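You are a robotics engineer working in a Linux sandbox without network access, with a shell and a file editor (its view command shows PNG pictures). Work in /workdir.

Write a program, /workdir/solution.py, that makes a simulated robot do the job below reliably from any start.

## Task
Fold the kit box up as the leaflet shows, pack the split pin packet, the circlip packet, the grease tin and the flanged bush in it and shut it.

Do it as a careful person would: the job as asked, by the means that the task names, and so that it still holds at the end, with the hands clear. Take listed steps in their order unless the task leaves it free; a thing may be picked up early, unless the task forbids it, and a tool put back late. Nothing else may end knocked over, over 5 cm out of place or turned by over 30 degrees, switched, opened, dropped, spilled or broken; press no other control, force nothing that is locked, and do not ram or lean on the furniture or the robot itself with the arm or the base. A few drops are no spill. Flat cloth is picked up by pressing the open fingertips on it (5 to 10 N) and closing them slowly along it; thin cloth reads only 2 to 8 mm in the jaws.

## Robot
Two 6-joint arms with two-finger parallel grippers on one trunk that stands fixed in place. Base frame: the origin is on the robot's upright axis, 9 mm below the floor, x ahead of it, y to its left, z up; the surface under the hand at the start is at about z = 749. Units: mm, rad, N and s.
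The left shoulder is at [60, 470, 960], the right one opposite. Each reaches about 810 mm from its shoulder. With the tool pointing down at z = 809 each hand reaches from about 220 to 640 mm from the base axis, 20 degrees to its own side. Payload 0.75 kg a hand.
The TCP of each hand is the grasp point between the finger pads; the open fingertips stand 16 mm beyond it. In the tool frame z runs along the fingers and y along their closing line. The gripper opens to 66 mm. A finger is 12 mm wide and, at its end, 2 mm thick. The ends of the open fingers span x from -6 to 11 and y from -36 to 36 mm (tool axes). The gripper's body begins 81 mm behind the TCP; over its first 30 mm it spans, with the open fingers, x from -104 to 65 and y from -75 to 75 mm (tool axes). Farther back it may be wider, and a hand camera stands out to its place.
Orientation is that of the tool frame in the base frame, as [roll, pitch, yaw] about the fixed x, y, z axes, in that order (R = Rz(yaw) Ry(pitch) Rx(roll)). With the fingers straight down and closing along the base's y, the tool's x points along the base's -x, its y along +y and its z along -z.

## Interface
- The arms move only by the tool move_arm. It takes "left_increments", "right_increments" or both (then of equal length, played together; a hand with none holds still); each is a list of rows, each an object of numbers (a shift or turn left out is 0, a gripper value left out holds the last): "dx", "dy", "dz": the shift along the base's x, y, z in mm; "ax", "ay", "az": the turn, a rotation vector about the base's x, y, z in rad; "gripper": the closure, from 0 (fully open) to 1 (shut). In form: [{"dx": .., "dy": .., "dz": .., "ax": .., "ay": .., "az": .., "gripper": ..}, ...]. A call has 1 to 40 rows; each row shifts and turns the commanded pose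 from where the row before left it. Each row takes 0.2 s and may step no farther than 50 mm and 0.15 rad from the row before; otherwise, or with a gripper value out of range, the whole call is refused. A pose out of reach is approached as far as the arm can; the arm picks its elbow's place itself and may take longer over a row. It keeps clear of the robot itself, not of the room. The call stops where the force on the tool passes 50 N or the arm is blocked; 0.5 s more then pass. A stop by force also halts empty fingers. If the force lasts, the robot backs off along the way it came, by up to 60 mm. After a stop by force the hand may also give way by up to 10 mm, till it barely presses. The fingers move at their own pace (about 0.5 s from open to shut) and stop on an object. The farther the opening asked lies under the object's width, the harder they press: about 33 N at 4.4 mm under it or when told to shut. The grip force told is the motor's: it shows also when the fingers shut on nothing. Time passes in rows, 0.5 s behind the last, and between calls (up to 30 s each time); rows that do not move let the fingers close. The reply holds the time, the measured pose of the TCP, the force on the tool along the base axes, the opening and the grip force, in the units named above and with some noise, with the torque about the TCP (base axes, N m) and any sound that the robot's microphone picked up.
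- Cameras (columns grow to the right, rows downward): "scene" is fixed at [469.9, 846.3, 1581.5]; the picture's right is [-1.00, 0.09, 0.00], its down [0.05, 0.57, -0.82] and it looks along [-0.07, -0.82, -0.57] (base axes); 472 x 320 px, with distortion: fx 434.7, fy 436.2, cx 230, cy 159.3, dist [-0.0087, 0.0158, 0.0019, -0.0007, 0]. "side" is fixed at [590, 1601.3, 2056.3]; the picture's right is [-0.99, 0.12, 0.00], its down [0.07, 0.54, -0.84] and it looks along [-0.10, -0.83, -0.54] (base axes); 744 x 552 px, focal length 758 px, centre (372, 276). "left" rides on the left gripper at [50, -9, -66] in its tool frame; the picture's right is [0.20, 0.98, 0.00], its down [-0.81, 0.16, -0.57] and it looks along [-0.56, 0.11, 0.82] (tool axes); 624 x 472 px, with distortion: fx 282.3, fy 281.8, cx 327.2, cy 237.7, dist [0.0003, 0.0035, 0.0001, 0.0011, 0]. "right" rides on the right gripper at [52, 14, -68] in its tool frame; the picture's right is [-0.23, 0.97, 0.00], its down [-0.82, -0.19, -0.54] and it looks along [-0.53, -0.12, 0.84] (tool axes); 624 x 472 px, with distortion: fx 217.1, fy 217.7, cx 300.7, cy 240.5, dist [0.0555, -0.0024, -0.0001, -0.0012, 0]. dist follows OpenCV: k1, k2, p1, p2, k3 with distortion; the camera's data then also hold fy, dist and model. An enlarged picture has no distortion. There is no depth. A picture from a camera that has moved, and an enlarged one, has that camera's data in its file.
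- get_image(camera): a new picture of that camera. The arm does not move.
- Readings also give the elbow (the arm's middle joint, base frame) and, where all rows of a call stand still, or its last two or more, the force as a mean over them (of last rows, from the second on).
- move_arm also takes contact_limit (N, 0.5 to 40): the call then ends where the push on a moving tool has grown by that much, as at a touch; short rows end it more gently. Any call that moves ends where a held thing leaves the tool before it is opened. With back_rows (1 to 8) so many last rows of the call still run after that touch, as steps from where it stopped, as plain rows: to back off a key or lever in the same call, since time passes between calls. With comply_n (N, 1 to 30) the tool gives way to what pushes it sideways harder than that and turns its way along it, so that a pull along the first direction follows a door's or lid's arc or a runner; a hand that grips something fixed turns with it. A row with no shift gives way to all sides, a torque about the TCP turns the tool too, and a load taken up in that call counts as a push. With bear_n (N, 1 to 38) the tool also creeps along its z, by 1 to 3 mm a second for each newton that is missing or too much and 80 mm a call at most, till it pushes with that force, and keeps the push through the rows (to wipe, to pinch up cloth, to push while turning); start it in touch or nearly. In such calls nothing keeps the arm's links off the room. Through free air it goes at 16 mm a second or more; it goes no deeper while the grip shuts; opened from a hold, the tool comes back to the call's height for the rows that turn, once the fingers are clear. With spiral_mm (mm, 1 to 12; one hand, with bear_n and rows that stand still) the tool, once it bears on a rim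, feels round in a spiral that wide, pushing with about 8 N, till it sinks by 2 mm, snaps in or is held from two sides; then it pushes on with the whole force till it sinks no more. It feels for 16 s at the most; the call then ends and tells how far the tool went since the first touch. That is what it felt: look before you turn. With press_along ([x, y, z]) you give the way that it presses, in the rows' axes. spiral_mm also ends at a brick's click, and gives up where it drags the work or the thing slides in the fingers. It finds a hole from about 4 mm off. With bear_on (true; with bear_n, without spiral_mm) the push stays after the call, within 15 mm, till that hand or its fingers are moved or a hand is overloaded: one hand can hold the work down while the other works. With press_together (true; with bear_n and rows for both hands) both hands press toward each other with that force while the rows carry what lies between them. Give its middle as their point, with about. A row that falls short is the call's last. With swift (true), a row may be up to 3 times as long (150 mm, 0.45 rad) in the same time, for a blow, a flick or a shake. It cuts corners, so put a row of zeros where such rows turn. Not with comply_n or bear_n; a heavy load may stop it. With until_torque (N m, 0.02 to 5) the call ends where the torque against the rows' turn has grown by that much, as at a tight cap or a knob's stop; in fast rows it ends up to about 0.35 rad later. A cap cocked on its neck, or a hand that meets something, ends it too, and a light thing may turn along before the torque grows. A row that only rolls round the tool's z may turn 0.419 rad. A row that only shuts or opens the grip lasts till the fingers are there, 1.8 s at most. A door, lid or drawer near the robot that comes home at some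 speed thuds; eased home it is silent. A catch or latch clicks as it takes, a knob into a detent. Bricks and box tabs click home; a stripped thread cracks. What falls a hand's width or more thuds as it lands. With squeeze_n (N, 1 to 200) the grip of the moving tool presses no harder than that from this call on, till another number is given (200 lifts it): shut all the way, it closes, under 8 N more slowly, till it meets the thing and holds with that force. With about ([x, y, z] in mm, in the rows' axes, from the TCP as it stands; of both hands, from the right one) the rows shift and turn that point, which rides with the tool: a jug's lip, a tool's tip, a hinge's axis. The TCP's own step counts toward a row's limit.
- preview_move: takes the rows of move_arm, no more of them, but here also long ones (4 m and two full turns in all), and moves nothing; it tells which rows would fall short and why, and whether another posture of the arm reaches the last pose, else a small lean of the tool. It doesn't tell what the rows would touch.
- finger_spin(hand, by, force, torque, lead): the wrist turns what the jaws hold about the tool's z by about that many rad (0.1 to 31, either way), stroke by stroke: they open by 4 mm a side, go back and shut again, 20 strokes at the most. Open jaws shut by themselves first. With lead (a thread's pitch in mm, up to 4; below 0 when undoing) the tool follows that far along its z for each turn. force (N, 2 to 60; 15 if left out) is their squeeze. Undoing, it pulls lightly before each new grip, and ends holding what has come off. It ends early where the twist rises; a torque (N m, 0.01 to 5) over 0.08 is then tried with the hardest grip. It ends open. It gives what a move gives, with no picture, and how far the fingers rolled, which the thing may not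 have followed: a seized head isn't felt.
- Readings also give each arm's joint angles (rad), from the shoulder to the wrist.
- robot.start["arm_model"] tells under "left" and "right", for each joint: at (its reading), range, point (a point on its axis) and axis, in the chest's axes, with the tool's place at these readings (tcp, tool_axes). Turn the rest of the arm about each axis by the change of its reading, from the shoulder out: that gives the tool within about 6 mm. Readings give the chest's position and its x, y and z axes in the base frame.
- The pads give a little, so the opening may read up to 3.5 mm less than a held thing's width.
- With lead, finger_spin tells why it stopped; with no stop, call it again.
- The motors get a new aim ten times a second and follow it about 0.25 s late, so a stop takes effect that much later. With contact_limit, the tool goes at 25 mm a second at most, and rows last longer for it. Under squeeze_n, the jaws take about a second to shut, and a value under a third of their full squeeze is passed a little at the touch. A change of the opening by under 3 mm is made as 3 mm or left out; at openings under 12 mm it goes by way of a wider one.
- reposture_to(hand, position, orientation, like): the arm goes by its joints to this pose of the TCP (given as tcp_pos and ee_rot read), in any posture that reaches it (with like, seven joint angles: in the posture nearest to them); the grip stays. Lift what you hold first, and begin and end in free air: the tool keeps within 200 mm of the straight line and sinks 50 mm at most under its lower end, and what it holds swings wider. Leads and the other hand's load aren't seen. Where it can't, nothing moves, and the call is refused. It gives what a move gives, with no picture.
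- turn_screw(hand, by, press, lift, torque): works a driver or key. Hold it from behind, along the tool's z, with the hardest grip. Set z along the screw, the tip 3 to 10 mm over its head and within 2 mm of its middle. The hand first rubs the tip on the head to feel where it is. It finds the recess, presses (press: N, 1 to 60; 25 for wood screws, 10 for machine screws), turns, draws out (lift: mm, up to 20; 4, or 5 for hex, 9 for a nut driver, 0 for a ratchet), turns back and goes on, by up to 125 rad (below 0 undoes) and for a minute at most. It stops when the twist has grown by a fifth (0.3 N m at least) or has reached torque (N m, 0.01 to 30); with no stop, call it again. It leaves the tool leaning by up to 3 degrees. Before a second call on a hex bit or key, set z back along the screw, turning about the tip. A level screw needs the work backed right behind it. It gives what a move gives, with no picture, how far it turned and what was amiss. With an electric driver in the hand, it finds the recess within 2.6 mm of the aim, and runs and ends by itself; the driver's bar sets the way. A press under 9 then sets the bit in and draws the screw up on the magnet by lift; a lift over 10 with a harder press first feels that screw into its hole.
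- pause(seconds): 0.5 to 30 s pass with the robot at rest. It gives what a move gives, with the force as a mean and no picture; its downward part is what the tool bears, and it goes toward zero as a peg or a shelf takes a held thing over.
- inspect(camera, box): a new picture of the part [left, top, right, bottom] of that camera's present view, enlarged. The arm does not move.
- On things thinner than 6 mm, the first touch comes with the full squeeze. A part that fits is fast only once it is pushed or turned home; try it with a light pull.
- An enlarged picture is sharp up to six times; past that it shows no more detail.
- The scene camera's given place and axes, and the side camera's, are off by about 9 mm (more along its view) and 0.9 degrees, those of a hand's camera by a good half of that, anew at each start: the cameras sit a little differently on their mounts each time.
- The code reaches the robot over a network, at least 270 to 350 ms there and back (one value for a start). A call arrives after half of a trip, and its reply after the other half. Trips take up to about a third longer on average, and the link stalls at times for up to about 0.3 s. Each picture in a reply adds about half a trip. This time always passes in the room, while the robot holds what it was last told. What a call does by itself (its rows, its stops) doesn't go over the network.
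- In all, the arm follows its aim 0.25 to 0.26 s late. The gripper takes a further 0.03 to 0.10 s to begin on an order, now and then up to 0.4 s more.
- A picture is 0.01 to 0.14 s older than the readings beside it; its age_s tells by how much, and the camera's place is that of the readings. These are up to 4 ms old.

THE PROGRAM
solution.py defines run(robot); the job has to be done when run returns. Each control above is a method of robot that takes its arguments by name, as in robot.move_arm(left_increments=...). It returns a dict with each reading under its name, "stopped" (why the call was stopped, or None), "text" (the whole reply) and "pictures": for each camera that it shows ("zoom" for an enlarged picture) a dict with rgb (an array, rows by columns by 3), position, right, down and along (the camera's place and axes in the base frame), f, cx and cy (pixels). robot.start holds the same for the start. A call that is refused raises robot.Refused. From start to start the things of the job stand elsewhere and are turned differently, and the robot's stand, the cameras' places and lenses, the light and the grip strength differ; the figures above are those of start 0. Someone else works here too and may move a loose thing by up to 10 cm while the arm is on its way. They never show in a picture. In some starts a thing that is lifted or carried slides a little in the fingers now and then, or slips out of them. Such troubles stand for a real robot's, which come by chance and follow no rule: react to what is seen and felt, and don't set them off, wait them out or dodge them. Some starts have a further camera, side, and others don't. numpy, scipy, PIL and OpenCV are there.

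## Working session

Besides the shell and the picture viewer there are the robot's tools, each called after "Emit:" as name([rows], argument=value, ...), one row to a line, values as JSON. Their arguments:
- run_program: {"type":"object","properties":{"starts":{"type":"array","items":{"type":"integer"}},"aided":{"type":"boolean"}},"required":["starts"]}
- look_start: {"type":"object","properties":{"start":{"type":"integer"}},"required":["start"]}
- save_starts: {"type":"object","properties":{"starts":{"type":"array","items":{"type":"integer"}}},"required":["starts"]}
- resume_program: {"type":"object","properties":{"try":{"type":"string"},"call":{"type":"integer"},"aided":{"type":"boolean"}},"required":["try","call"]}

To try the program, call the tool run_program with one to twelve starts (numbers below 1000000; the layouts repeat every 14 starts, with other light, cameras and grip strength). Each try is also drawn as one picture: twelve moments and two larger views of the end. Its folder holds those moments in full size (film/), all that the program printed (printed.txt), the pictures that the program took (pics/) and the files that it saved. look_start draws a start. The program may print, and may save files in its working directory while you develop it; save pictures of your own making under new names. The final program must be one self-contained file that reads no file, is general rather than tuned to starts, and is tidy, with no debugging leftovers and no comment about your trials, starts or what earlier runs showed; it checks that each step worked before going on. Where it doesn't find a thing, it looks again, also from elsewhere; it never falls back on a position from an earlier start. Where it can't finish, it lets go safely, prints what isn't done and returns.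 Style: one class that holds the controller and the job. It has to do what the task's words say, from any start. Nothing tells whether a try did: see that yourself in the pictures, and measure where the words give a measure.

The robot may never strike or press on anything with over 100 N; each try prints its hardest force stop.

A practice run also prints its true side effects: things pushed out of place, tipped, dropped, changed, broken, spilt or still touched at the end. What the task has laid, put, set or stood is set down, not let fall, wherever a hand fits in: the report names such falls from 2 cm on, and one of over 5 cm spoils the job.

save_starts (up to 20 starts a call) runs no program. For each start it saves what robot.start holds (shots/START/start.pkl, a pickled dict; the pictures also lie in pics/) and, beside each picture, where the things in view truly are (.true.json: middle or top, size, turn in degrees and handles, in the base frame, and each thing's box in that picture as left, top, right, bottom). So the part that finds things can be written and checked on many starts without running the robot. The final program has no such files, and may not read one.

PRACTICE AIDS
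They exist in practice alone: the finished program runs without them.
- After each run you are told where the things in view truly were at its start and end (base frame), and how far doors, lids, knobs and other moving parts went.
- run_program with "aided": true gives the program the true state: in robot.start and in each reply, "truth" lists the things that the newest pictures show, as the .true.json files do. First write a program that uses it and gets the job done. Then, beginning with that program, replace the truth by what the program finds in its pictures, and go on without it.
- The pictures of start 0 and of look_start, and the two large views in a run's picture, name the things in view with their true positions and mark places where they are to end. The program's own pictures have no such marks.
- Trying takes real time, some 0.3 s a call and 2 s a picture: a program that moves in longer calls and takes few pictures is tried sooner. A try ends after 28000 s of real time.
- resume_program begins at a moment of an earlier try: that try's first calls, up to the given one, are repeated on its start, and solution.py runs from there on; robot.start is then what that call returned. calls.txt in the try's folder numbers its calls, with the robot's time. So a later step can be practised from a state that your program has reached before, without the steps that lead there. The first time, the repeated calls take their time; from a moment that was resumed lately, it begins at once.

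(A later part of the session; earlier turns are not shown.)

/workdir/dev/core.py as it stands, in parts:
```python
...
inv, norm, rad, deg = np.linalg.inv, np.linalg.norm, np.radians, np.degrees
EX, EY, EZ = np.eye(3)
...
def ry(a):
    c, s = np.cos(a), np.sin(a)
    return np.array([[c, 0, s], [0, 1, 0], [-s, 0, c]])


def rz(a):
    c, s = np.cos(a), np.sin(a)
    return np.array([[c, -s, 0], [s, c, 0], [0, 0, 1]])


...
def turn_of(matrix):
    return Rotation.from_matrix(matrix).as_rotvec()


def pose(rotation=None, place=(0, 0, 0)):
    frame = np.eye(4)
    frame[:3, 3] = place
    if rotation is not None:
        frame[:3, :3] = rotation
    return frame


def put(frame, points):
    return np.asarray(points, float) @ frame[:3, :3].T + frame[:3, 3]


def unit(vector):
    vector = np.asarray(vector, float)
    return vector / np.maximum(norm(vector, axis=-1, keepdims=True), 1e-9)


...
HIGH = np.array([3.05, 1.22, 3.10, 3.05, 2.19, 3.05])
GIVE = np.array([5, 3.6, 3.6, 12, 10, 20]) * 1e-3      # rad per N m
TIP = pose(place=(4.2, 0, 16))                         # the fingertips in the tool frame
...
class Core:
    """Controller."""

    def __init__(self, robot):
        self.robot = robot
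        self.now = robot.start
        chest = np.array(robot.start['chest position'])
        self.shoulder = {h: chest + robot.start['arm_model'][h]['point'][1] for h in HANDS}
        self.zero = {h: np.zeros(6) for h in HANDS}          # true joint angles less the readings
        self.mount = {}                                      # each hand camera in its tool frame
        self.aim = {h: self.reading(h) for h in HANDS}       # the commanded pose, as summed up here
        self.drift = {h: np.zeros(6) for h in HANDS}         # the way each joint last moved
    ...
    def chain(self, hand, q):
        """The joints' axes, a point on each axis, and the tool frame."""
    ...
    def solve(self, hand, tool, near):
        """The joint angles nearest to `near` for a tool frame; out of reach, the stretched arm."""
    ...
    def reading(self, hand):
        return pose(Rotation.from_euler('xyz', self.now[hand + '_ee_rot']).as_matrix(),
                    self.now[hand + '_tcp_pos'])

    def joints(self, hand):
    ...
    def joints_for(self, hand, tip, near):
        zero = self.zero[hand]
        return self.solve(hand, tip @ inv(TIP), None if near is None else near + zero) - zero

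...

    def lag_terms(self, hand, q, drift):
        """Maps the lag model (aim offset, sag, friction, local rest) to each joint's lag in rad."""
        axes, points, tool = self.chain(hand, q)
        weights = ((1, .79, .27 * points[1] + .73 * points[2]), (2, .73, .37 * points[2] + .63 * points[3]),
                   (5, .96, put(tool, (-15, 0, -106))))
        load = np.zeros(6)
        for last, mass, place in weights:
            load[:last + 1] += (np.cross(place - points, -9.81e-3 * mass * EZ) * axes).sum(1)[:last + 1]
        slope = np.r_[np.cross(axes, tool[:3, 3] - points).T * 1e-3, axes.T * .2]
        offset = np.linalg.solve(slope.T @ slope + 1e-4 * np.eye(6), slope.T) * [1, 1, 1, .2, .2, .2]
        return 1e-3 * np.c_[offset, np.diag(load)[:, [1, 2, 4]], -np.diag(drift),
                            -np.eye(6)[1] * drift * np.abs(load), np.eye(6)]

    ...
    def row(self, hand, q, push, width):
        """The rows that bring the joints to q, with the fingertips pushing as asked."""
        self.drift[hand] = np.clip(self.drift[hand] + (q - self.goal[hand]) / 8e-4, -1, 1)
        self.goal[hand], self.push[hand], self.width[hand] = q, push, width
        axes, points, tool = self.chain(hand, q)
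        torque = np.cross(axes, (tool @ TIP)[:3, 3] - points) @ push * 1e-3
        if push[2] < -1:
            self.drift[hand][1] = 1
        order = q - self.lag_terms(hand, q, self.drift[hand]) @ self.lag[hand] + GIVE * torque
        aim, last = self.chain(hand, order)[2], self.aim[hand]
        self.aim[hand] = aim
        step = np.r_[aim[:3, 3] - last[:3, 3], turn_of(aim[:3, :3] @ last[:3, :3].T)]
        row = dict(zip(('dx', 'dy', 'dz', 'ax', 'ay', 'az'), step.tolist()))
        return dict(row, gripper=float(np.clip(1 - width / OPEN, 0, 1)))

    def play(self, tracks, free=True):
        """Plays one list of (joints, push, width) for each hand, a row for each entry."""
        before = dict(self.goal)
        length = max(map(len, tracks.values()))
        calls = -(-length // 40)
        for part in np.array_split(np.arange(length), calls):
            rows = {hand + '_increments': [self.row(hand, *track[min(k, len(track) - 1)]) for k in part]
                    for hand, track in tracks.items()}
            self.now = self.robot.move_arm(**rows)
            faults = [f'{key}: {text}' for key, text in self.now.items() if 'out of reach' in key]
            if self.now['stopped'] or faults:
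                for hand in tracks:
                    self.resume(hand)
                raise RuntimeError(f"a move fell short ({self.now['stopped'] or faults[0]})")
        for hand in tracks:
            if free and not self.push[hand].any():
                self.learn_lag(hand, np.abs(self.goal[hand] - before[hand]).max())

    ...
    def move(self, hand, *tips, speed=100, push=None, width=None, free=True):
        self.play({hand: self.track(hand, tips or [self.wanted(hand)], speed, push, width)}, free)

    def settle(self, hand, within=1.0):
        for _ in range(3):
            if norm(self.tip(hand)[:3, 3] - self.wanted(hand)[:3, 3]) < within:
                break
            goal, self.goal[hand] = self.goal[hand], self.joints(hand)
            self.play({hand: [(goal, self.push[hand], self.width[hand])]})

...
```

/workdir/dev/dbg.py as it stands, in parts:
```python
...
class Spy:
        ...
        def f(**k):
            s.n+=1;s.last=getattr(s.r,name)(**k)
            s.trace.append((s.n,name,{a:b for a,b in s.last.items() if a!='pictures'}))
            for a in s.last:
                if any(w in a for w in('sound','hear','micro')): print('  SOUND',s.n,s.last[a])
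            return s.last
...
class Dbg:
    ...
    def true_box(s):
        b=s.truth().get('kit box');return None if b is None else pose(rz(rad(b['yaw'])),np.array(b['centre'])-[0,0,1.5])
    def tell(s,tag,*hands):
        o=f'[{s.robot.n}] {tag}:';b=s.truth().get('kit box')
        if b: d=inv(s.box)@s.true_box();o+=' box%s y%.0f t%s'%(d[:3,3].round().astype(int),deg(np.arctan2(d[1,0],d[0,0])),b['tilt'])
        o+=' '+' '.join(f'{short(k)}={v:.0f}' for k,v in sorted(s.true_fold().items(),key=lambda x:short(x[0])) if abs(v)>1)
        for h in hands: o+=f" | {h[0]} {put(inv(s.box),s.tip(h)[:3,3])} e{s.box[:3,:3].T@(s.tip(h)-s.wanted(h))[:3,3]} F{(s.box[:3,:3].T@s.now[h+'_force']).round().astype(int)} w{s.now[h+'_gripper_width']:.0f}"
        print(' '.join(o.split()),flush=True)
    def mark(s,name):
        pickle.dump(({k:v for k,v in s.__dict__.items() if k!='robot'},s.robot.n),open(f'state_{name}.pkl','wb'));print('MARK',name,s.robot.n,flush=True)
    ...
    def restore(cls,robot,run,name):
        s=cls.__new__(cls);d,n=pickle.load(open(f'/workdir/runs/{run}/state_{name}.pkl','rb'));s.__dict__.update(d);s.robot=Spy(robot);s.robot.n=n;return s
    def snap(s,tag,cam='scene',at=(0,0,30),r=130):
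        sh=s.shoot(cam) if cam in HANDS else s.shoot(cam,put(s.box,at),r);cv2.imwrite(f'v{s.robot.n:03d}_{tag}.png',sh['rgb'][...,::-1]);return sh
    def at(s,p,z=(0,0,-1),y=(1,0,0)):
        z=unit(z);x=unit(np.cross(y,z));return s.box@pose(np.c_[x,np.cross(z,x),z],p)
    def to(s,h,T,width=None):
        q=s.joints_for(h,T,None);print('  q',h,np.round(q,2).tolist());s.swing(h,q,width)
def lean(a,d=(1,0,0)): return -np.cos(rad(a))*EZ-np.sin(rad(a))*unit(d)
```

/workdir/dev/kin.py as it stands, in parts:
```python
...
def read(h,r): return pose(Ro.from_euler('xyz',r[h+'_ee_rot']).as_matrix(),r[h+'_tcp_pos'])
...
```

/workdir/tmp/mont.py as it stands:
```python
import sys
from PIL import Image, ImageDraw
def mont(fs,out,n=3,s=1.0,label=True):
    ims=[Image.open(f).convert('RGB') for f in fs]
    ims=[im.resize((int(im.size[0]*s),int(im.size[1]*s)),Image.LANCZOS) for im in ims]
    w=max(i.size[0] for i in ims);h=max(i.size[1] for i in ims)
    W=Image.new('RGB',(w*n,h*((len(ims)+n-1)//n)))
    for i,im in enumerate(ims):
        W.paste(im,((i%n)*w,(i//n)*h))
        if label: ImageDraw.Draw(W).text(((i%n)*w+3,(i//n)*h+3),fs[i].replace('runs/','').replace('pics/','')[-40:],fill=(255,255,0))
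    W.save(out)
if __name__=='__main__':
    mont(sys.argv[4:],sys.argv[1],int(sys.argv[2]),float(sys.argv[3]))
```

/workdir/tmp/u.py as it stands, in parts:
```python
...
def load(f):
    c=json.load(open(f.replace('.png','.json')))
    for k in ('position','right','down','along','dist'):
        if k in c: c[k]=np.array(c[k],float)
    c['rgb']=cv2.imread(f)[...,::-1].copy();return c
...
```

```bash
cd /workdir && python3 - <<'E'
s=open('dev/core.py').read()
s=s.replace("GIVE = np.array([5, 3.6, 3.6, 12, 10, 20])","GIVE = np.array([18, 4, 4, 40, 15, 40])")
s=s.replace("def lag_terms(self, hand, q, drift):","def lag_terms(self, hand, q, drift, relief=0):").replace("np.abs(load), np.eye(6)]","np.abs(load - relief), np.eye(6)]")
s=s.replace("""        if push[2] < -1:
            self.drift[hand][1] = 1
""","").replace("self.lag_terms(hand, q, self.drift[hand]) @ self.lag[hand] + GIVE","self.lag_terms(hand, q, self.drift[hand], torque) @ self.lag[hand] + GIVE")
open('dev/core.py','w').write(s)
s=open('dev/dbg.py').read()
s=s.replace("def lean(a","""    def play(s,tracks,free=True):
        super().play(tracks,free)
        with open('lag.pkl','ab') as f:
            for h in tracks:
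                q=s.joints(h);ax,pt,T=s.chain(h,q);J=np.cross(ax,(T@TIP)[:3,3]-pt)*1e-3
                pickle.dump(dict(n=s.robot.n,h=h,q=q,e=q-s.solve(h,s.aim[h],q)-s.lag_terms(h,q,0*q)@s.lag[h],d=s.drift[h].copy(),t=J@s.now[h+'_force'],p=s.push[h]),f)
    def upright(s,h,p,bend=.6):
        P=put(s.box,p);d=s.box[:3,:3].T@unit((s.shoulder[h]-P)*[1,1,0])
        for a in range(0,80,3):
            z=lean(a,d)
            if s.joints_for(h,s.at(p,z,np.cross(d,EZ)),None)[2]>bend: return z,np.cross(d,EZ)
def guarded(f):
    def run(robot):
        try: f(robot)
        except Exception as e:
            import traceback;print('ERROR',repr(e),[(x.name,x.lineno) for x in traceback.extract_tb(e.__traceback__)][1:])
    return run
def lean(a""")
open('dev/dbg.py','w').write(s)
E
cat > solution.py <<'E'
import sys;sys.path[:0]=['/workdir/dev']
from dbg import *
class X(Dbg,Core): pass
@guarded
def run(robot):
    s=X.restore(robot,'007_start2','cal');R,L='right','left'
    Y=(-1,0,0);off=inv(s.true_box())@s.box
    s.to(R,s.at((0,40,70),y=Y),66);s.move(R,s.at((0,40,10),y=Y),speed=50)
    s.move(R,s.at((0,40,3),y=Y),speed=15,push=(0,0,-4));s.tell('press',R)
    s.box=s.box@pose(rz(rad(12)),(-10,60,0))
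    s.move(R,s.at((0,40,3),y=Y),speed=30);s.tell('slid',R)
    s.move(R,s.at((0,40,90),y=Y),push=(0,0,0));s.box=s.true_box()@off
    s.move(R,s.at((130,0,90),lean(30),Y));s.snap('a',R)
    zl,yl=s.upright(L,(-30,0,3));print(zl)
    s.to(L,s.at((-30,0,90),zl,yl),66);s.move(L,s.at((-30,0,10),zl,yl),speed=50);s.settle(L);s.tell('above',L)
    s.move(L,s.at((-30,0,5),zl,yl),speed=15,push=(0,0,-12));s.tell('press',L)
    def tip(a,r,t=30): return s.at((101.5+r*np.cos(rad(a)),0,1.5+r*np.sin(rad(a))),lean(t),Y)
    s.move(R,tip(40,75),width=0);s.move(R,tip(7,58),speed=40);s.settle(R);s.snap('b',L);s.tell('by',R);s.mark('held')
    s.move(R,tip(0,58),speed=10,push=(0,0,-1));s.tell('down',R)
    s.move(R,tip(0,50),speed=10);s.tell('in',R)
    s.move(R,tip(0,45),speed=10);s.tell('in',R)
    for a in (10,20,40):
        s.move(R,tip(a,45),speed=15,push=(0,0,0),free=False);s.tell(a,R)
    s.snap('c',L)
    s.move(R,tip(40,60),speed=15);s.tell('off',R)
    s.mark('b')
E
```

```text
(no output)
```

Emit:
resume_program(try="007_start2", call=60, aided=true)

```text
start 2: the program ran to its end; ended at 135 s after 11 calls; force stops 0; side effects: kit box is still touched; picture: runs/009_start2/film.png
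truly, at the start (base frame, mm): kit box middle [290.0, -85.0, 749.0], turned -145.0 degrees; split pin packet middle [535.0, 150.0, 761.0], turned 52.0 degrees; kit box inside top [291.0, -86.0, 751.0], turned -145.0 degrees; circlip packet middle [494.0, 91.0, 761.0], turned -48.0 degrees; grease tin middle [477.0, 223.0, 760.0], turned 92.0 degrees; flanged bush middle [405.0, 114.0, 760.0], turned 146.0 degrees; kit box back wall middle [345.0, -164.0, 749.0], turned to -0.0 degrees (shut 90.0, open 0.0); kit box left side middle [393.0, -12.0, 749.0], turned to 0.0 degrees (shut 90.0, open 0.0); kit box left back ear middle [448.0, -91.0, 749.0], turned to 0.0 degrees (shut 90.0, open 0.0); kit box front wall middle [234.0, -6.0, 749.0], turned to -0.0 degrees (shut 90.0, open 0.0); kit box left front ear middle [337.0, 67.0, 749.0], turned to -0.0 degrees (shut 90.0, open 0.0); kit box wall top middle [218.0, 17.0, 749.0], turned to -0.0 degrees (shut 90.0, open 0.0); kit box lid middle [397.0, -238.0, 749.0], turned to -0.0 degrees (shut 90.0, open 0.0); kit box right side middle [186.0, -157.0, 749.0], turned to 0.0 degrees (shut 90.0, open 0.0); kit box right back ear middle [242.0, -236.0, 749.0], turned to 0.0 degrees (shut 90.0, open 0.0); kit box left lid wing middle [494.0, -174.0, 749.0], turned to 0.0 degrees (shut 90.0, open 0.0)
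truly, at the end (base frame, mm): kit box middle [328.0, -114.0, 749.0], turned -140.0 degrees; split pin packet middle [535.0, 150.0, 761.0], turned 52.0 degrees; kit box inside top [330.0, -116.0, 751.0], turned -140.0 degrees; circlip packet middle [494.0, 91.0, 761.0], turned -48.0 degrees; grease tin middle [477.0, 223.0, 760.0], turned 92.0 degrees; flanged bush middle [405.0, 114.0, 760.0], turned 146.0 degrees; kit box left side middle [425.0, -33.0, 749.0], turned to 0.0 degrees (shut 90.0, open 0.0); kit box right side middle [232.0, -196.0, 749.0], turned to 0.0 degrees (shut 90.0, open 0.0); kit box front wall middle [266.0, -41.0, 749.0], turned to 0.0 degrees (shut 90.0, open 0.0); kit box back wall middle [391.0, -188.0, 749.0], turned to 0.0 degrees (shut 90.0, open 0.0); kit box wall top middle [248.0, -20.0, 749.0], turned to 0.0 degrees (shut 90.0, open 0.0); kit box left front ear middle [361.0, 41.0, 749.0], turned to 0.0 degrees (shut 90.0, open 0.0); kit box right back ear middle [294.0, -269.0, 749.0], turned to 0.0 degrees (shut 90.0, open 0.0); kit box left back ear middle [486.0, -106.0, 749.0], turned to 0.0 degrees (shut 90.0, open 0.0); kit box right front ear middle [169.0, -122.0, 749.0], turned to 0.0 degrees (shut 90.0, open 0.0); kit box inner wall middle [230.0, 1.0, 749.0], turned to -0.0 degrees (shut 90.0, open 0.0)
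truly, parts that move: kit box back wall turns from 90 (shut) to 0 (open) degrees: -0 at the start, -0 to -0 on the way, 0 at the end; kit box left side turns from 90 (shut) to 0 (open) degrees: 0 at the start, 0 to 0 on the way, 0 at the end; kit box left back ear turns from 90 (shut) to 0 (open) degrees: 0 at the start, 0 to 0 on the way, 0 at the end; kit box front wall turns from 90 (shut) to 0 (open) degrees: -0 at the start, -0 to -0 on the way, 0 at the end; kit box left front ear turns from 90 (shut) to 0 (open) degrees: -0 at the start, -0 to -0 on the way, 0 at the end; kit box wall top turns from 90 (shut) to 0 (open) degrees: -0 at the start, -0 to -0 on the way, 0 at the end; kit box lid turns from 90 (shut) to 0 (open) degrees: -0 at the start, -0 to -0 on the way, -0 at the end; kit box right side turns from 90 (shut) to 0 (open) degrees: 0 at the start, 0 to 0 on the way, 0 at the end
  q right [0.93, 0.46, 1.71, 0.01, 1.0, 1.94]
[63] press: box[ 4 -4 1] y-0 t0 | r [ 1.3 39.9 4.4] e[ 1.3 -0.1 1.4] F[ 4 1 16] w66
[64] slid: box[ -3 -20 1] y-7 t0 | r [-1.9 22.1 4.4] e[ -1.9 -17.9 1.4] F[ 3 -5 15] w66
[ 0.1  0.3 -1. ]
  q left [-1.08, 1.01, 0.63, -0.03, 1.27, 0.0]
[70] above: box[ 5 -3 1] y-0 t0 | l [-30.6 0.8 10.1] e[-0.6 0.8 0.1] F[-1 -6 1] w66
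[71] press: box[ 5 -3 1] y-0 t0 | l [-32.6 -1.1 4.3] e[-2.6 -1.1 -0.7] F[-1 -5 13] w66
ERROR RuntimeError('the right hand cannot reach [ 1.1 -0.   2.6 -1.2  0.3  3.3]') [('run', 18), ('move', 283), ('track', 277)]
```

```bash
cd /workdir && sed -i 's/t=30/t=10/; s/(130,0,90),lean(30)/(130,0,90),lean(10)/; s/(-10,60,0)/(-20,80,0)/' solution.py; cat > tmp/lag.py <<'E'
import pickle,sys,numpy as np
np.set_printoptions(suppress=True,linewidth=200,precision=1)
f=open(sys.argv[1]+'/lag.pkl','rb')
g=lambda v:' '.join('%g'%round(x,1) for x in v)
while 1:
    try: d=pickle.load(f)
    except EOFError: break
    print(d['n'],d['h'][0],'e',g((d['e']*1e3).round()),'| d',g(d['d'][:3]),'| t',g(d['t'][:5]),'| p',g(d['p']))
E
```

```text
(no output)
```

Emit:
resume_program(try="007_start2", call=60, aided=true)

```text
start 2: the program ran to its end; ended at 142 s after 15 calls; force stops 0; side effects: kit box is still touched; picture: runs/010_start2/film.png
truly, at the start (base frame, mm): kit box middle [290.0, -85.0, 749.0], turned -145.0 degrees; split pin packet middle [535.0, 150.0, 761.0], turned 52.0 degrees; kit box inside top [291.0, -86.0, 751.0], turned -145.0 degrees; circlip packet middle [494.0, 91.0, 761.0], turned -48.0 degrees; grease tin middle [477.0, 223.0, 760.0], turned 92.0 degrees; flanged bush middle [405.0, 114.0, 760.0], turned 146.0 degrees; kit box back wall middle [345.0, -164.0, 749.0], turned to -0.0 degrees (shut 90.0, open 0.0); kit box left side middle [393.0, -12.0, 749.0], turned to 0.0 degrees (shut 90.0, open 0.0); kit box left back ear middle [448.0, -91.0, 749.0], turned to 0.0 degrees (shut 90.0, open 0.0); kit box front wall middle [234.0, -6.0, 749.0], turned to -0.0 degrees (shut 90.0, open 0.0); kit box left front ear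 middle [337.0, 67.0, 749.0], turned to -0.0 degrees (shut 90.0, open 0.0); kit box wall top middle [218.0, 17.0, 749.0], turned to -0.0 degrees (shut 90.0, open 0.0); kit box lid middle [397.0, -238.0, 749.0], turned to -0.0 degrees (shut 90.0, open 0.0); kit box right side middle [186.0, -157.0, 749.0], turned to 0.0 degrees (shut 90.0, open 0.0); kit box right back ear middle [242.0, -236.0, 749.0], turned to 0.0 degrees (shut 90.0, open 0.0); kit box left lid wing middle [494.0, -174.0, 749.0], turned to 0.0 degrees (shut 90.0, open 0.0)
truly, at the end (base frame, mm): kit box middle [350.0, -126.0, 749.0], turned -138.0 degrees; split pin packet middle [535.0, 150.0, 761.0], turned 52.0 degrees; kit box inside top [351.0, -128.0, 751.0], turned -138.0 degrees; circlip packet middle [494.0, 91.0, 761.0], turned -48.0 degrees; grease tin middle [477.0, 223.0, 760.0], turned 92.0 degrees; flanged bush middle [405.0, 114.0, 760.0], turned 146.0 degrees; kit box right side middle [256.0, -210.0, 749.0], turned to 0.0 degrees (shut 90.0, open 0.0); kit box left side middle [444.0, -43.0, 749.0], turned to 0.0 degrees (shut 90.0, open 0.0); kit box front wall middle [286.0, -55.0, 749.0], turned to 0.0 degrees (shut 90.0, open 0.0); kit box right back ear middle [319.0, -282.0, 749.0], turned to 0.0 degrees (shut 90.0, open 0.0); kit box back wall middle [414.0, -198.0, 749.0], turned to -0.0 degrees (shut 90.0, open 0.0); kit box right front ear middle [191.0, -137.0, 749.0], turned to 0.0 degrees (shut 90.0, open 0.0); kit box wall top middle [267.0, -34.0, 749.0], turned to 0.0 degrees (shut 90.0, open 0.0); kit box left front ear middle [379.0, 30.0, 749.0], turned to 0.0 degrees (shut 90.0, open 0.0); kit box left back ear middle [508.0, -114.0, 749.0], turned to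 0.0 degrees (shut 90.0, open 0.0); kit box inner wall middle [249.0, -13.0, 749.0], turned to 0.0 degrees (shut 90.0, open 0.0)
truly, parts that move: kit box back wall turns from 90 (shut) to 0 (open) degrees: -0 at the start, -0 to -0 on the way, -0 at the end; kit box left side turns from 90 (shut) to 0 (open) degrees: 0 at the start, 0 to 0 on the way, 0 at the end; kit box left back ear turns from 90 (shut) to 0 (open) degrees: 0 at the start, 0 to 0 on the way, 0 at the end; kit box front wall turns from 90 (shut) to 0 (open) degrees: -0 at the start, -0 to -0 on the way, 0 at the end; kit box left front ear turns from 90 (shut) to 0 (open) degrees: -0 at the start, -0 to -0 on the way, 0 at the end; kit box wall top turns from 90 (shut) to 0 (open) degrees: -0 at the start, -0 to -0 on the way, 0 at the end; kit box lid turns from 90 (shut) to 0 (open) degrees: -0 at the start, -0 to -0 on the way, -0 at the end; kit box right side turns from 90 (shut) to 0 (open) degrees: 0 at the start, 0 to 0 on the way, 0 at the end
  q right [0.93, 0.46, 1.71, 0.01, 1.0, 1.94]
[63] press: box[ 4 -4 1] y-0 t0 | r [ 1.3 39.9 4.4] e[ 1.3 -0.1 1.4] F[ 4 1 16] w66
[64] slid: box[ -3 -15 1] y-5 t0 | r [-2.8 29.1 4.5] e[ -2.8 -10.9 1.5] F[ 4 -3 8] w66
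[ 0.1  0.3 -0.9]
  q left [-1.06, 1.0, 0.67, -0.03, 1.14, 0.0]
[72] above: box[ 5 -3 1] y-0 t0 | l [-30.1 -0.6 7. ] e[-0.1 -0.6 -3. ] F[ 0 -2 1] w66
[73] press: box[ 5 -3 1] y-0 t0 | l [-31. -1.4 4.5] e[-1. -1.4 -0.5] F[0 1 9] w66
ERROR RuntimeError("a move fell short (right hand out of reach, approached as far as the arm can: row 7 (row 7: the arm would meet the robot's body; short by 3.0 mm and 0.0 rad))") [('run', 18), ('move', 283), ('play', 42), ('play', 248)]
```

```bash
cd /workdir && python3 tmp/lag.py runs/010_start2; python3 tmp/mont.py tmp/m.png 3 .9 runs/010_start2/v*.png
```

```text
61 r e 3 -10 3 -16 6 10 | d 1 1 -1 | t 0.3 0.3 1.3 0.1 0.8 | p 0 0 0
62 r e 5 -13 -7 -18 2 16 | d 1 1 1 | t 0 -0.8 -0.6 0 -0.1 | p 0 0 0
63 r e 7 -21 -10 -22 11 25 | d 1 1 1 | t 0.1 -6.1 -1.7 0 1 | p 0 0 -4
64 r e 28 -22 4 -8 -8 39 | d -1 1 -1 | t 1.3 -2.9 -0.3 0.5 0.8 | p 0 0 -4
65 r e 2 12 11 -6 -9 7 | d -1 -1 -1 | t -0.3 0.8 0.1 -0.1 -0.3 | p 0 0 0
66 r e 5 14 -9 -12 1 17 | d 1 -1 1 | t -0.1 0.2 -0.8 -0.1 -0.6 | p 0 0 0
68 l e 2 -28 29 -4 -18 4 | d -1 1 -1 | t -0.1 0.2 0.7 -0 0.7 | p 0 0 0
69 l e 1 -21 3 -4 -4 5 | d -1 1 1 | t -1 0.5 0.9 -0.3 0.7 | p 0 0 0
70 l e 1 -20 11 -6 -8 8 | d -0.8 1 -1 | t -0.3 0.1 0.7 -0.1 0.7 | p 0 0 0
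71 l e 1 -21 14 -4 -16 6 | d -1 1 -1 | t -0.6 -0.4 -0.6 -0.2 -0.5 | p 0 0 0
72 l e 1 -22 19 -4 -19 6 | d -1 1 -1 | t -0.5 -0.2 0.1 -0.1 0.3 | p 0 0 0
73 l e 2 -46 6 -8 -19 2 | d -1 1 -1 | t 0.2 -6.3 -3.6 -0 -0.8 | p 0 0 -12
74 r e 7 -9 -9 -19 6 30 | d 1 1 1 | t -0 -0.6 -0.9 -0 -0.3 | p 0 0 0
```

View /workdir/tmp/m.png

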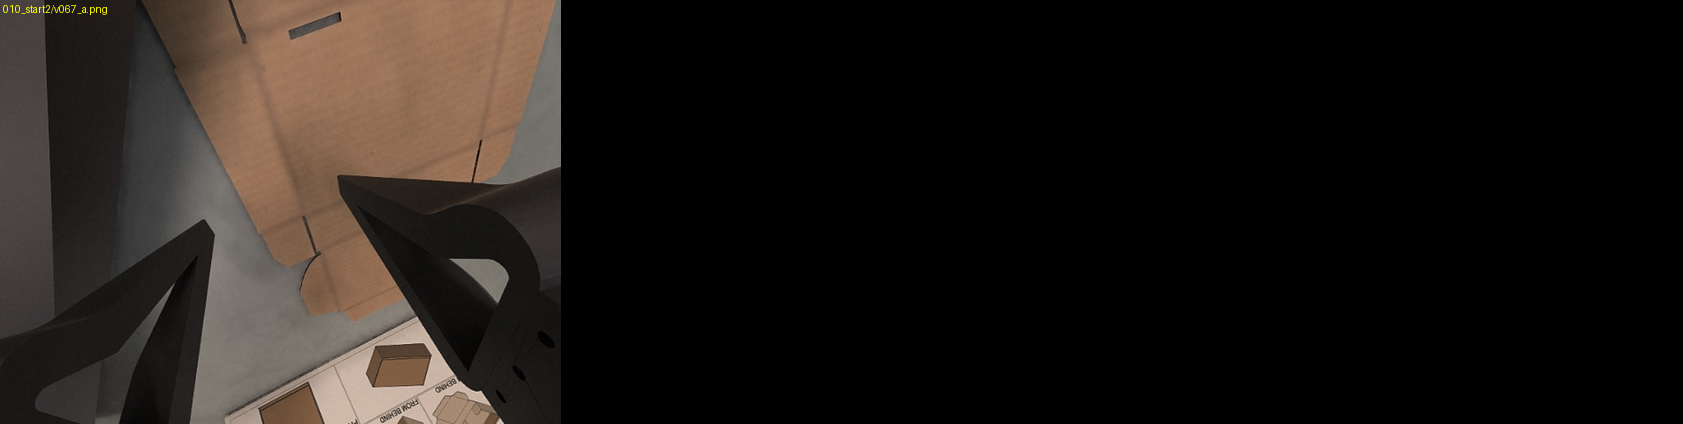

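```bash
cd /workdir && cp solution.py tmp/exp1.py && cat > solution.py <<'E'
import sys,re;sys.path[:0]=['/workdir/dev']
from dbg import *
class X(Dbg,Core): pass
@guarded
def run(robot):
    s=X.restore(robot,'007_start2','cal');R,L='right','left'
    def probe(tag,*Ts):
        last=s.aim[R]@np.eye(4);last[:3,3]+=s.lag[R][:3];rows=[]
        for T in Ts:
            rows.append(dict(zip(('dx','dy','dz','ax','ay','az'),np.r_[T[:3,3]-last[:3,3],turn_of(T[:3,:3]@last[:3,:3].T)].tolist())));last=T
        t=robot.preview_move(right_increments=rows)['text'];m=re.search(r'row (\d+): (.*?); short by ([\d.]+)',t)
        if not m: print(tag,'free');return
        k=int(m[1])-1;T=Ts[k].copy();T[:3,3]+=unit(Ts[k-1][:3,3]-T[:3,3])*float(m[3]);print(tag,k,m[2][-12:],T[:3,3].round())
    for yaw in (0,90,180):
        Rm=rz(rad(yaw-.1))@ry(np.pi)
        for z in (600,650,700,740,780,820,860) if yaw==0 else (700,):
            probe((yaw,z),pose(Rm,(400,-200,950)),pose(Rm,(400,-200,z)),pose(Rm,(50,-200,z)))
    Rm=ry(np.pi)
    probe('top',pose(Rm,(400,-200,950)),pose(Rm,(100,-200,950)),pose(Rm,(100,-200,700)))
    s.to(L,pose(Rm,(350,50,900))@TIP);print(s.reading(L)[:3,3])
    probe('side',pose(Rm,(350,-250,900)),pose(Rm,(350,50,900)))
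    probe('yaw90',pose(rz(1.57)@Rm,(350,-250,900)),pose(rz(1.57)@Rm,(350,50,900)))
    probe('yaw-90',pose(rz(-1.57)@Rm,(350,-250,900)),pose(rz(-1.57)@Rm,(350,50,900)))
E
```

```text
(no output)
```

Emit:
resume_program(try="007_start2", call=60)

```text
start 2: the program ran to its end; ended at 115 s after 14 calls; force stops 0; side effects: none; picture: runs/011_start2/film.png
truly, at the start (base frame, mm): kit box middle [290.0, -85.0, 749.0], turned -145.0 degrees; split pin packet middle [535.0, 150.0, 761.0], turned 52.0 degrees; kit box inside top [291.0, -86.0, 751.0], turned -145.0 degrees; circlip packet middle [494.0, 91.0, 761.0], turned -48.0 degrees; grease tin middle [477.0, 223.0, 760.0], turned 92.0 degrees; flanged bush middle [405.0, 114.0, 760.0], turned 146.0 degrees; kit box back wall middle [345.0, -164.0, 749.0], turned to -0.0 degrees (shut 90.0, open 0.0); kit box left side middle [393.0, -12.0, 749.0], turned to 0.0 degrees (shut 90.0, open 0.0); kit box left back ear middle [448.0, -91.0, 749.0], turned to 0.0 degrees (shut 90.0, open 0.0); kit box front wall middle [234.0, -6.0, 749.0], turned to -0.0 degrees (shut 90.0, open 0.0); kit box left front ear middle [337.0, 67.0, 749.0], turned to -0.0 degrees (shut 90.0, open 0.0); kit box wall top middle [218.0, 17.0, 749.0], turned to -0.0 degrees (shut 90.0, open 0.0); kit box lid middle [397.0, -238.0, 749.0], turned to -0.0 degrees (shut 90.0, open 0.0); kit box right side middle [186.0, -157.0, 749.0], turned to 0.0 degrees (shut 90.0, open 0.0); kit box right back ear middle [242.0, -236.0, 749.0], turned to 0.0 degrees (shut 90.0, open 0.0); kit box left lid wing middle [494.0, -174.0, 749.0], turned to 0.0 degrees (shut 90.0, open 0.0)
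truly, at the end (base frame, mm): kit box middle [290.0, -85.0, 749.0], turned -145.0 degrees; split pin packet middle [535.0, 150.0, 761.0], turned 52.0 degrees; kit box inside top [291.0, -86.0, 751.0], turned -145.0 degrees; circlip packet middle [494.0, 91.0, 761.0], turned -48.0 degrees; grease tin middle [477.0, 223.0, 760.0], turned 92.0 degrees; flanged bush middle [405.0, 114.0, 760.0], turned 146.0 degrees; kit box left front ear middle [337.0, 67.0, 749.0], turned to -0.0 degrees (shut 90.0, open 0.0); kit box left side middle [393.0, -12.0, 749.0], turned to 0.0 degrees (shut 90.0, open 0.0); kit box front wall middle [234.0, -6.0, 749.0], turned to -0.0 degrees (shut 90.0, open 0.0); kit box wall top middle [218.0, 17.0, 749.0], turned to -0.0 degrees (shut 90.0, open 0.0); kit box inner wall middle [202.0, 39.0, 749.0], turned to -0.0 degrees (shut 90.0, open 0.0); service kit tray middle [470.0, 145.0, 754.0], turned -133.0 degrees; kit box left back ear middle [448.0, -91.0, 749.0], turned to 0.0 degrees (shut 90.0, open 0.0); kit box back wall middle [345.0, -164.0, 749.0], turned to -0.0 degrees (shut 90.0, open 0.0); kit box right side middle [186.0, -157.0, 749.0], turned to 0.0 degrees (shut 90.0, open 0.0); kit box right lid wing middle [305.0, -307.0, 749.0], turned to 0.0 degrees (shut 90.0, open 0.0)
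truly, parts that move: kit box back wall turns from 90 (shut) to 0 (open) degrees: -0 at the start, -0 to -0 on the way, -0 at the end; kit box left side turns from 90 (shut) to 0 (open) degrees: 0 at the start, 0 to 0 on the way, 0 at the end; kit box left back ear turns from 90 (shut) to 0 (open) degrees: 0 at the start, 0 to 0 on the way, 0 at the end; kit box front wall turns from 90 (shut) to 0 (open) degrees: -0 at the start, -0 to -0 on the way, -0 at the end; kit box left front ear turns from 90 (shut) to 0 (open) degrees: -0 at the start, -0 to -0 on the way, -0 at the end; kit box wall top turns from 90 (shut) to 0 (open) degrees: -0 at the start, -0 to -0 on the way, -0 at the end; kit box lid turns from 90 (shut) to 0 (open) degrees: -0 at the start, -0 to -0 on the way, -0 at the end; kit box right side turns from 90 (shut) to 0 (open) degrees: 0 at the start, 0 to 0 on the way, 0 at the end
(0, 600) 2 robot's body [ 216. -200.  600.]
(0, 650) 2 robot's body [ 213. -200.  650.]
(0, 700) 2 robot's body [ 245. -200.  700.]
(0, 740) 2 robot's body [ 245. -200.  740.]
(0, 780) 2 robot's body [ 207. -200.  780.]
(0, 820) 2 robot's body [ 195. -200.  820.]
(0, 860) free
(90, 700) 2 robot's body [ 255. -200.  700.]
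(180, 700) 2 robot's body [ 293. -200.  700.]
top 2 robot's body [ 100. -200.  856.]
  q left [-0.96, 0.6, 1.21, -0.03, 1.37, -0.96]
[344.8  55.2 903. ]
side 1 he other arm [350. -30. 900.]
yaw90 1 he other arm [350. -43. 900.]
yaw-90 1 he other arm [350. -33. 900.]
```

```bash
cd /workdir
python3 - <<'E'
s=open('dev/core.py').read()
s=s.replace("self.now = self.robot.move_arm(**rows)","self.now = self.robot.move_arm(**rows, squeeze_n=self.squeeze)")
s=s.replace('''    """Controller."""
''','''    """Controller."""
    squeeze = 200
''')
open('dev/core.py','w').write(s)
E
cat > solution.py <<'E'
import sys;sys.path[:0]=['/workdir/dev']
from dbg import *
class X(Dbg,Core): pass
@guarded
def run(robot):
    s=X.restore(robot,'007_start2','cal');R,L='right','left'
    Y=(-1,0,0)
    def span(a,w,z=3.5): return s.at((-95-w/2*np.cos(rad(a)),0,z+w/2*np.sin(rad(a))),lean(a),Y)
    s.to(R,span(-3,66,60),66);s.move(R,span(-3,66,10),speed=40);s.settle(R);s.snap('a','scene',(-100,0,20),90)
    s.move(R,span(-3,66),speed=10,push=(0,0,-3));s.tell('down',R)
    s.squeeze=5;s.move(R,span(-3,56),speed=10,width=50);s.tell('sq',R)
    for a in (10,30,50):
        s.move(R,span(a-10,56),span(a,55),speed=15);s.tell(a,R)
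    s.snap('b','scene',(-100,0,20),90)
    s.move(R,span(50,66,6),speed=15,width=66,push=(0,0,0),free=False);s.tell('open',R)
    s.move(R,span(30,66,70));s.tell('up',R);s.snap('c','scene',(-100,0,20),90);s.mark('b')
    s.squeeze=15
    def grip(a,r): return s.at((-101.5-r*np.cos(rad(a)),0,1.5+r*np.sin(rad(a))),lean(a-90),Y)
E
```

```text
(no output)
```

Emit:
resume_program(try="007_start2", call=60, aided=true)

```text
start 2: the program ran to its end; ended at 126 s after 10 calls; force stops 0; side effects: kit box is still touched; picture: runs/012_start2/film.png
truly, at the start (base frame, mm): kit box middle [290.0, -85.0, 749.0], turned -145.0 degrees; split pin packet middle [535.0, 150.0, 761.0], turned 52.0 degrees; kit box inside top [291.0, -86.0, 751.0], turned -145.0 degrees; circlip packet middle [494.0, 91.0, 761.0], turned -48.0 degrees; grease tin middle [477.0, 223.0, 760.0], turned 92.0 degrees; flanged bush middle [405.0, 114.0, 760.0], turned 146.0 degrees; kit box back wall middle [345.0, -164.0, 749.0], turned to -0.0 degrees (shut 90.0, open 0.0); kit box left side middle [393.0, -12.0, 749.0], turned to 0.0 degrees (shut 90.0, open 0.0); kit box left back ear middle [448.0, -91.0, 749.0], turned to 0.0 degrees (shut 90.0, open 0.0); kit box front wall middle [234.0, -6.0, 749.0], turned to -0.0 degrees (shut 90.0, open 0.0); kit box left front ear middle [337.0, 67.0, 749.0], turned to -0.0 degrees (shut 90.0, open 0.0); kit box wall top middle [218.0, 17.0, 749.0], turned to -0.0 degrees (shut 90.0, open 0.0); kit box lid middle [397.0, -238.0, 749.0], turned to -0.0 degrees (shut 90.0, open 0.0); kit box right side middle [186.0, -157.0, 749.0], turned to 0.0 degrees (shut 90.0, open 0.0); kit box right back ear middle [242.0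, -236.0, 749.0], turned to 0.0 degrees (shut 90.0, open 0.0); kit box left lid wing middle [494.0, -174.0, 749.0], turned to 0.0 degrees (shut 90.0, open 0.0)
truly, at the end (base frame, mm): kit box middle [289.0, -86.0, 749.0], turned -145.0 degrees; split pin packet middle [535.0, 150.0, 761.0], turned 52.0 degrees; kit box inside top [290.0, -87.0, 751.0], turned -145.0 degrees; circlip packet middle [494.0, 91.0, 761.0], turned -48.0 degrees; grease tin middle [477.0, 223.0, 760.0], turned 92.0 degrees; flanged bush middle [405.0, 114.0, 760.0], turned 146.0 degrees; kit box left side middle [392.0, -13.0, 749.0], turned to 0.0 degrees (shut 90.0, open 0.0); kit box left back ear middle [447.0, -92.0, 749.0], turned to 0.0 degrees (shut 90.0, open 0.0); kit box left front ear middle [337.0, 66.0, 749.0], turned to 0.0 degrees (shut 90.0, open 0.0); kit box back wall middle [344.0, -165.0, 749.0], turned to 0.0 degrees (shut 90.0, open 0.0); kit box front wall middle [234.0, -7.0, 749.0], turned to 0.0 degrees (shut 90.0, open 0.0); kit box wall top middle [218.0, 16.0, 749.0], turned to -0.0 degrees (shut 90.0, open 0.0); kit box left lid wing middle [492.0, -176.0, 749.0], turned to 0.0 degrees (shut 90.0, open 0.0); service kit tray middle [470.0, 145.0, 754.0], turned -133.0 degrees; kit box inner wall middle [202.0, 39.0, 749.0], turned to -0.0 degrees (shut 90.0, open 0.0); kit box lid middle [396.0, -239.0, 749.0], turned to -0.0 degrees (shut 90.0, open 0.0)
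truly, parts that move: kit box back wall turns from 90 (shut) to 0 (open) degrees: -0 at the start, -0 to -0 on the way, 0 at the end; kit box left side turns from 90 (shut) to 0 (open) degrees: 0 at the start, 0 to 0.2 on the way, 0 at the end; kit box left back ear turns from 90 (shut) to 0 (open) degrees: 0 at the start, 0 to 0 on the way, 0 at the end; kit box front wall turns from 90 (shut) to 0 (open) degrees: -0 at the start, -0 to -0 on the way, 0 at the end; kit box left front ear turns from 90 (shut) to 0 (open) degrees: -0 at the start, -0 to -0 on the way, 0 at the end; kit box wall top turns from 90 (shut) to 0 (open) degrees: -0 at the start, -0 to -0 on the way, -0 at the end; kit box lid turns from 90 (shut) to 0 (open) degrees: -0 at the start, -0 to -0 on the way, -0 at the end; kit box right side turns from 90 (shut) to 0 (open) degrees: 0 at the start, 0 to 0 on the way, 0 at the end
  q right [0.92, 1.0, 0.74, 0.02, 1.48, 1.93]
[67] down: box[ 5 -3 1] y-0 t0 | r [-127.3 0.6 2.9] e[0.7 0.6 1.1] F[1 0 9] w65
[68] sq: box[ 6 -3 1] y-0 t0 | r [-124.3 1.4 2.7] e[-1.3 1.4 0.7] F[-4 -2 1] w50
[69] 10: box[ 7 -3 1] y-0 t0 | r [-123. 1.6 8.4] e[-0.9 1.6 0.1] F[-3 -1 3] w50
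[70] 30: box[ 6 -2 1] y-0 t0 | r [-120.4 1.5 17.3] e[-1.6 1.5 0.1] F[-2 -2 3] w50
ERROR RuntimeError('the right hand cannot reach [ 1.   0.7  1.8 -1.3  0.3  3.2]') [('run', 13), ('move', 284), ('track', 278)]
```

```bash
cd /workdir && cat > v.sh <<'E'
#!/bin/bash
# montage of the newest run's v*.png (or given dir / glob): v.sh [n] [scale] [dir] [glob]
d=${3:-$(ls -d runs/* | sort | tail -1)}
python3 tmp/mont.py tmp/m.png ${1:-3} ${2:-1} $d/${4:-v*.png}
E
chmod +x v.sh; ./v.sh
```

```text
(no output)
```

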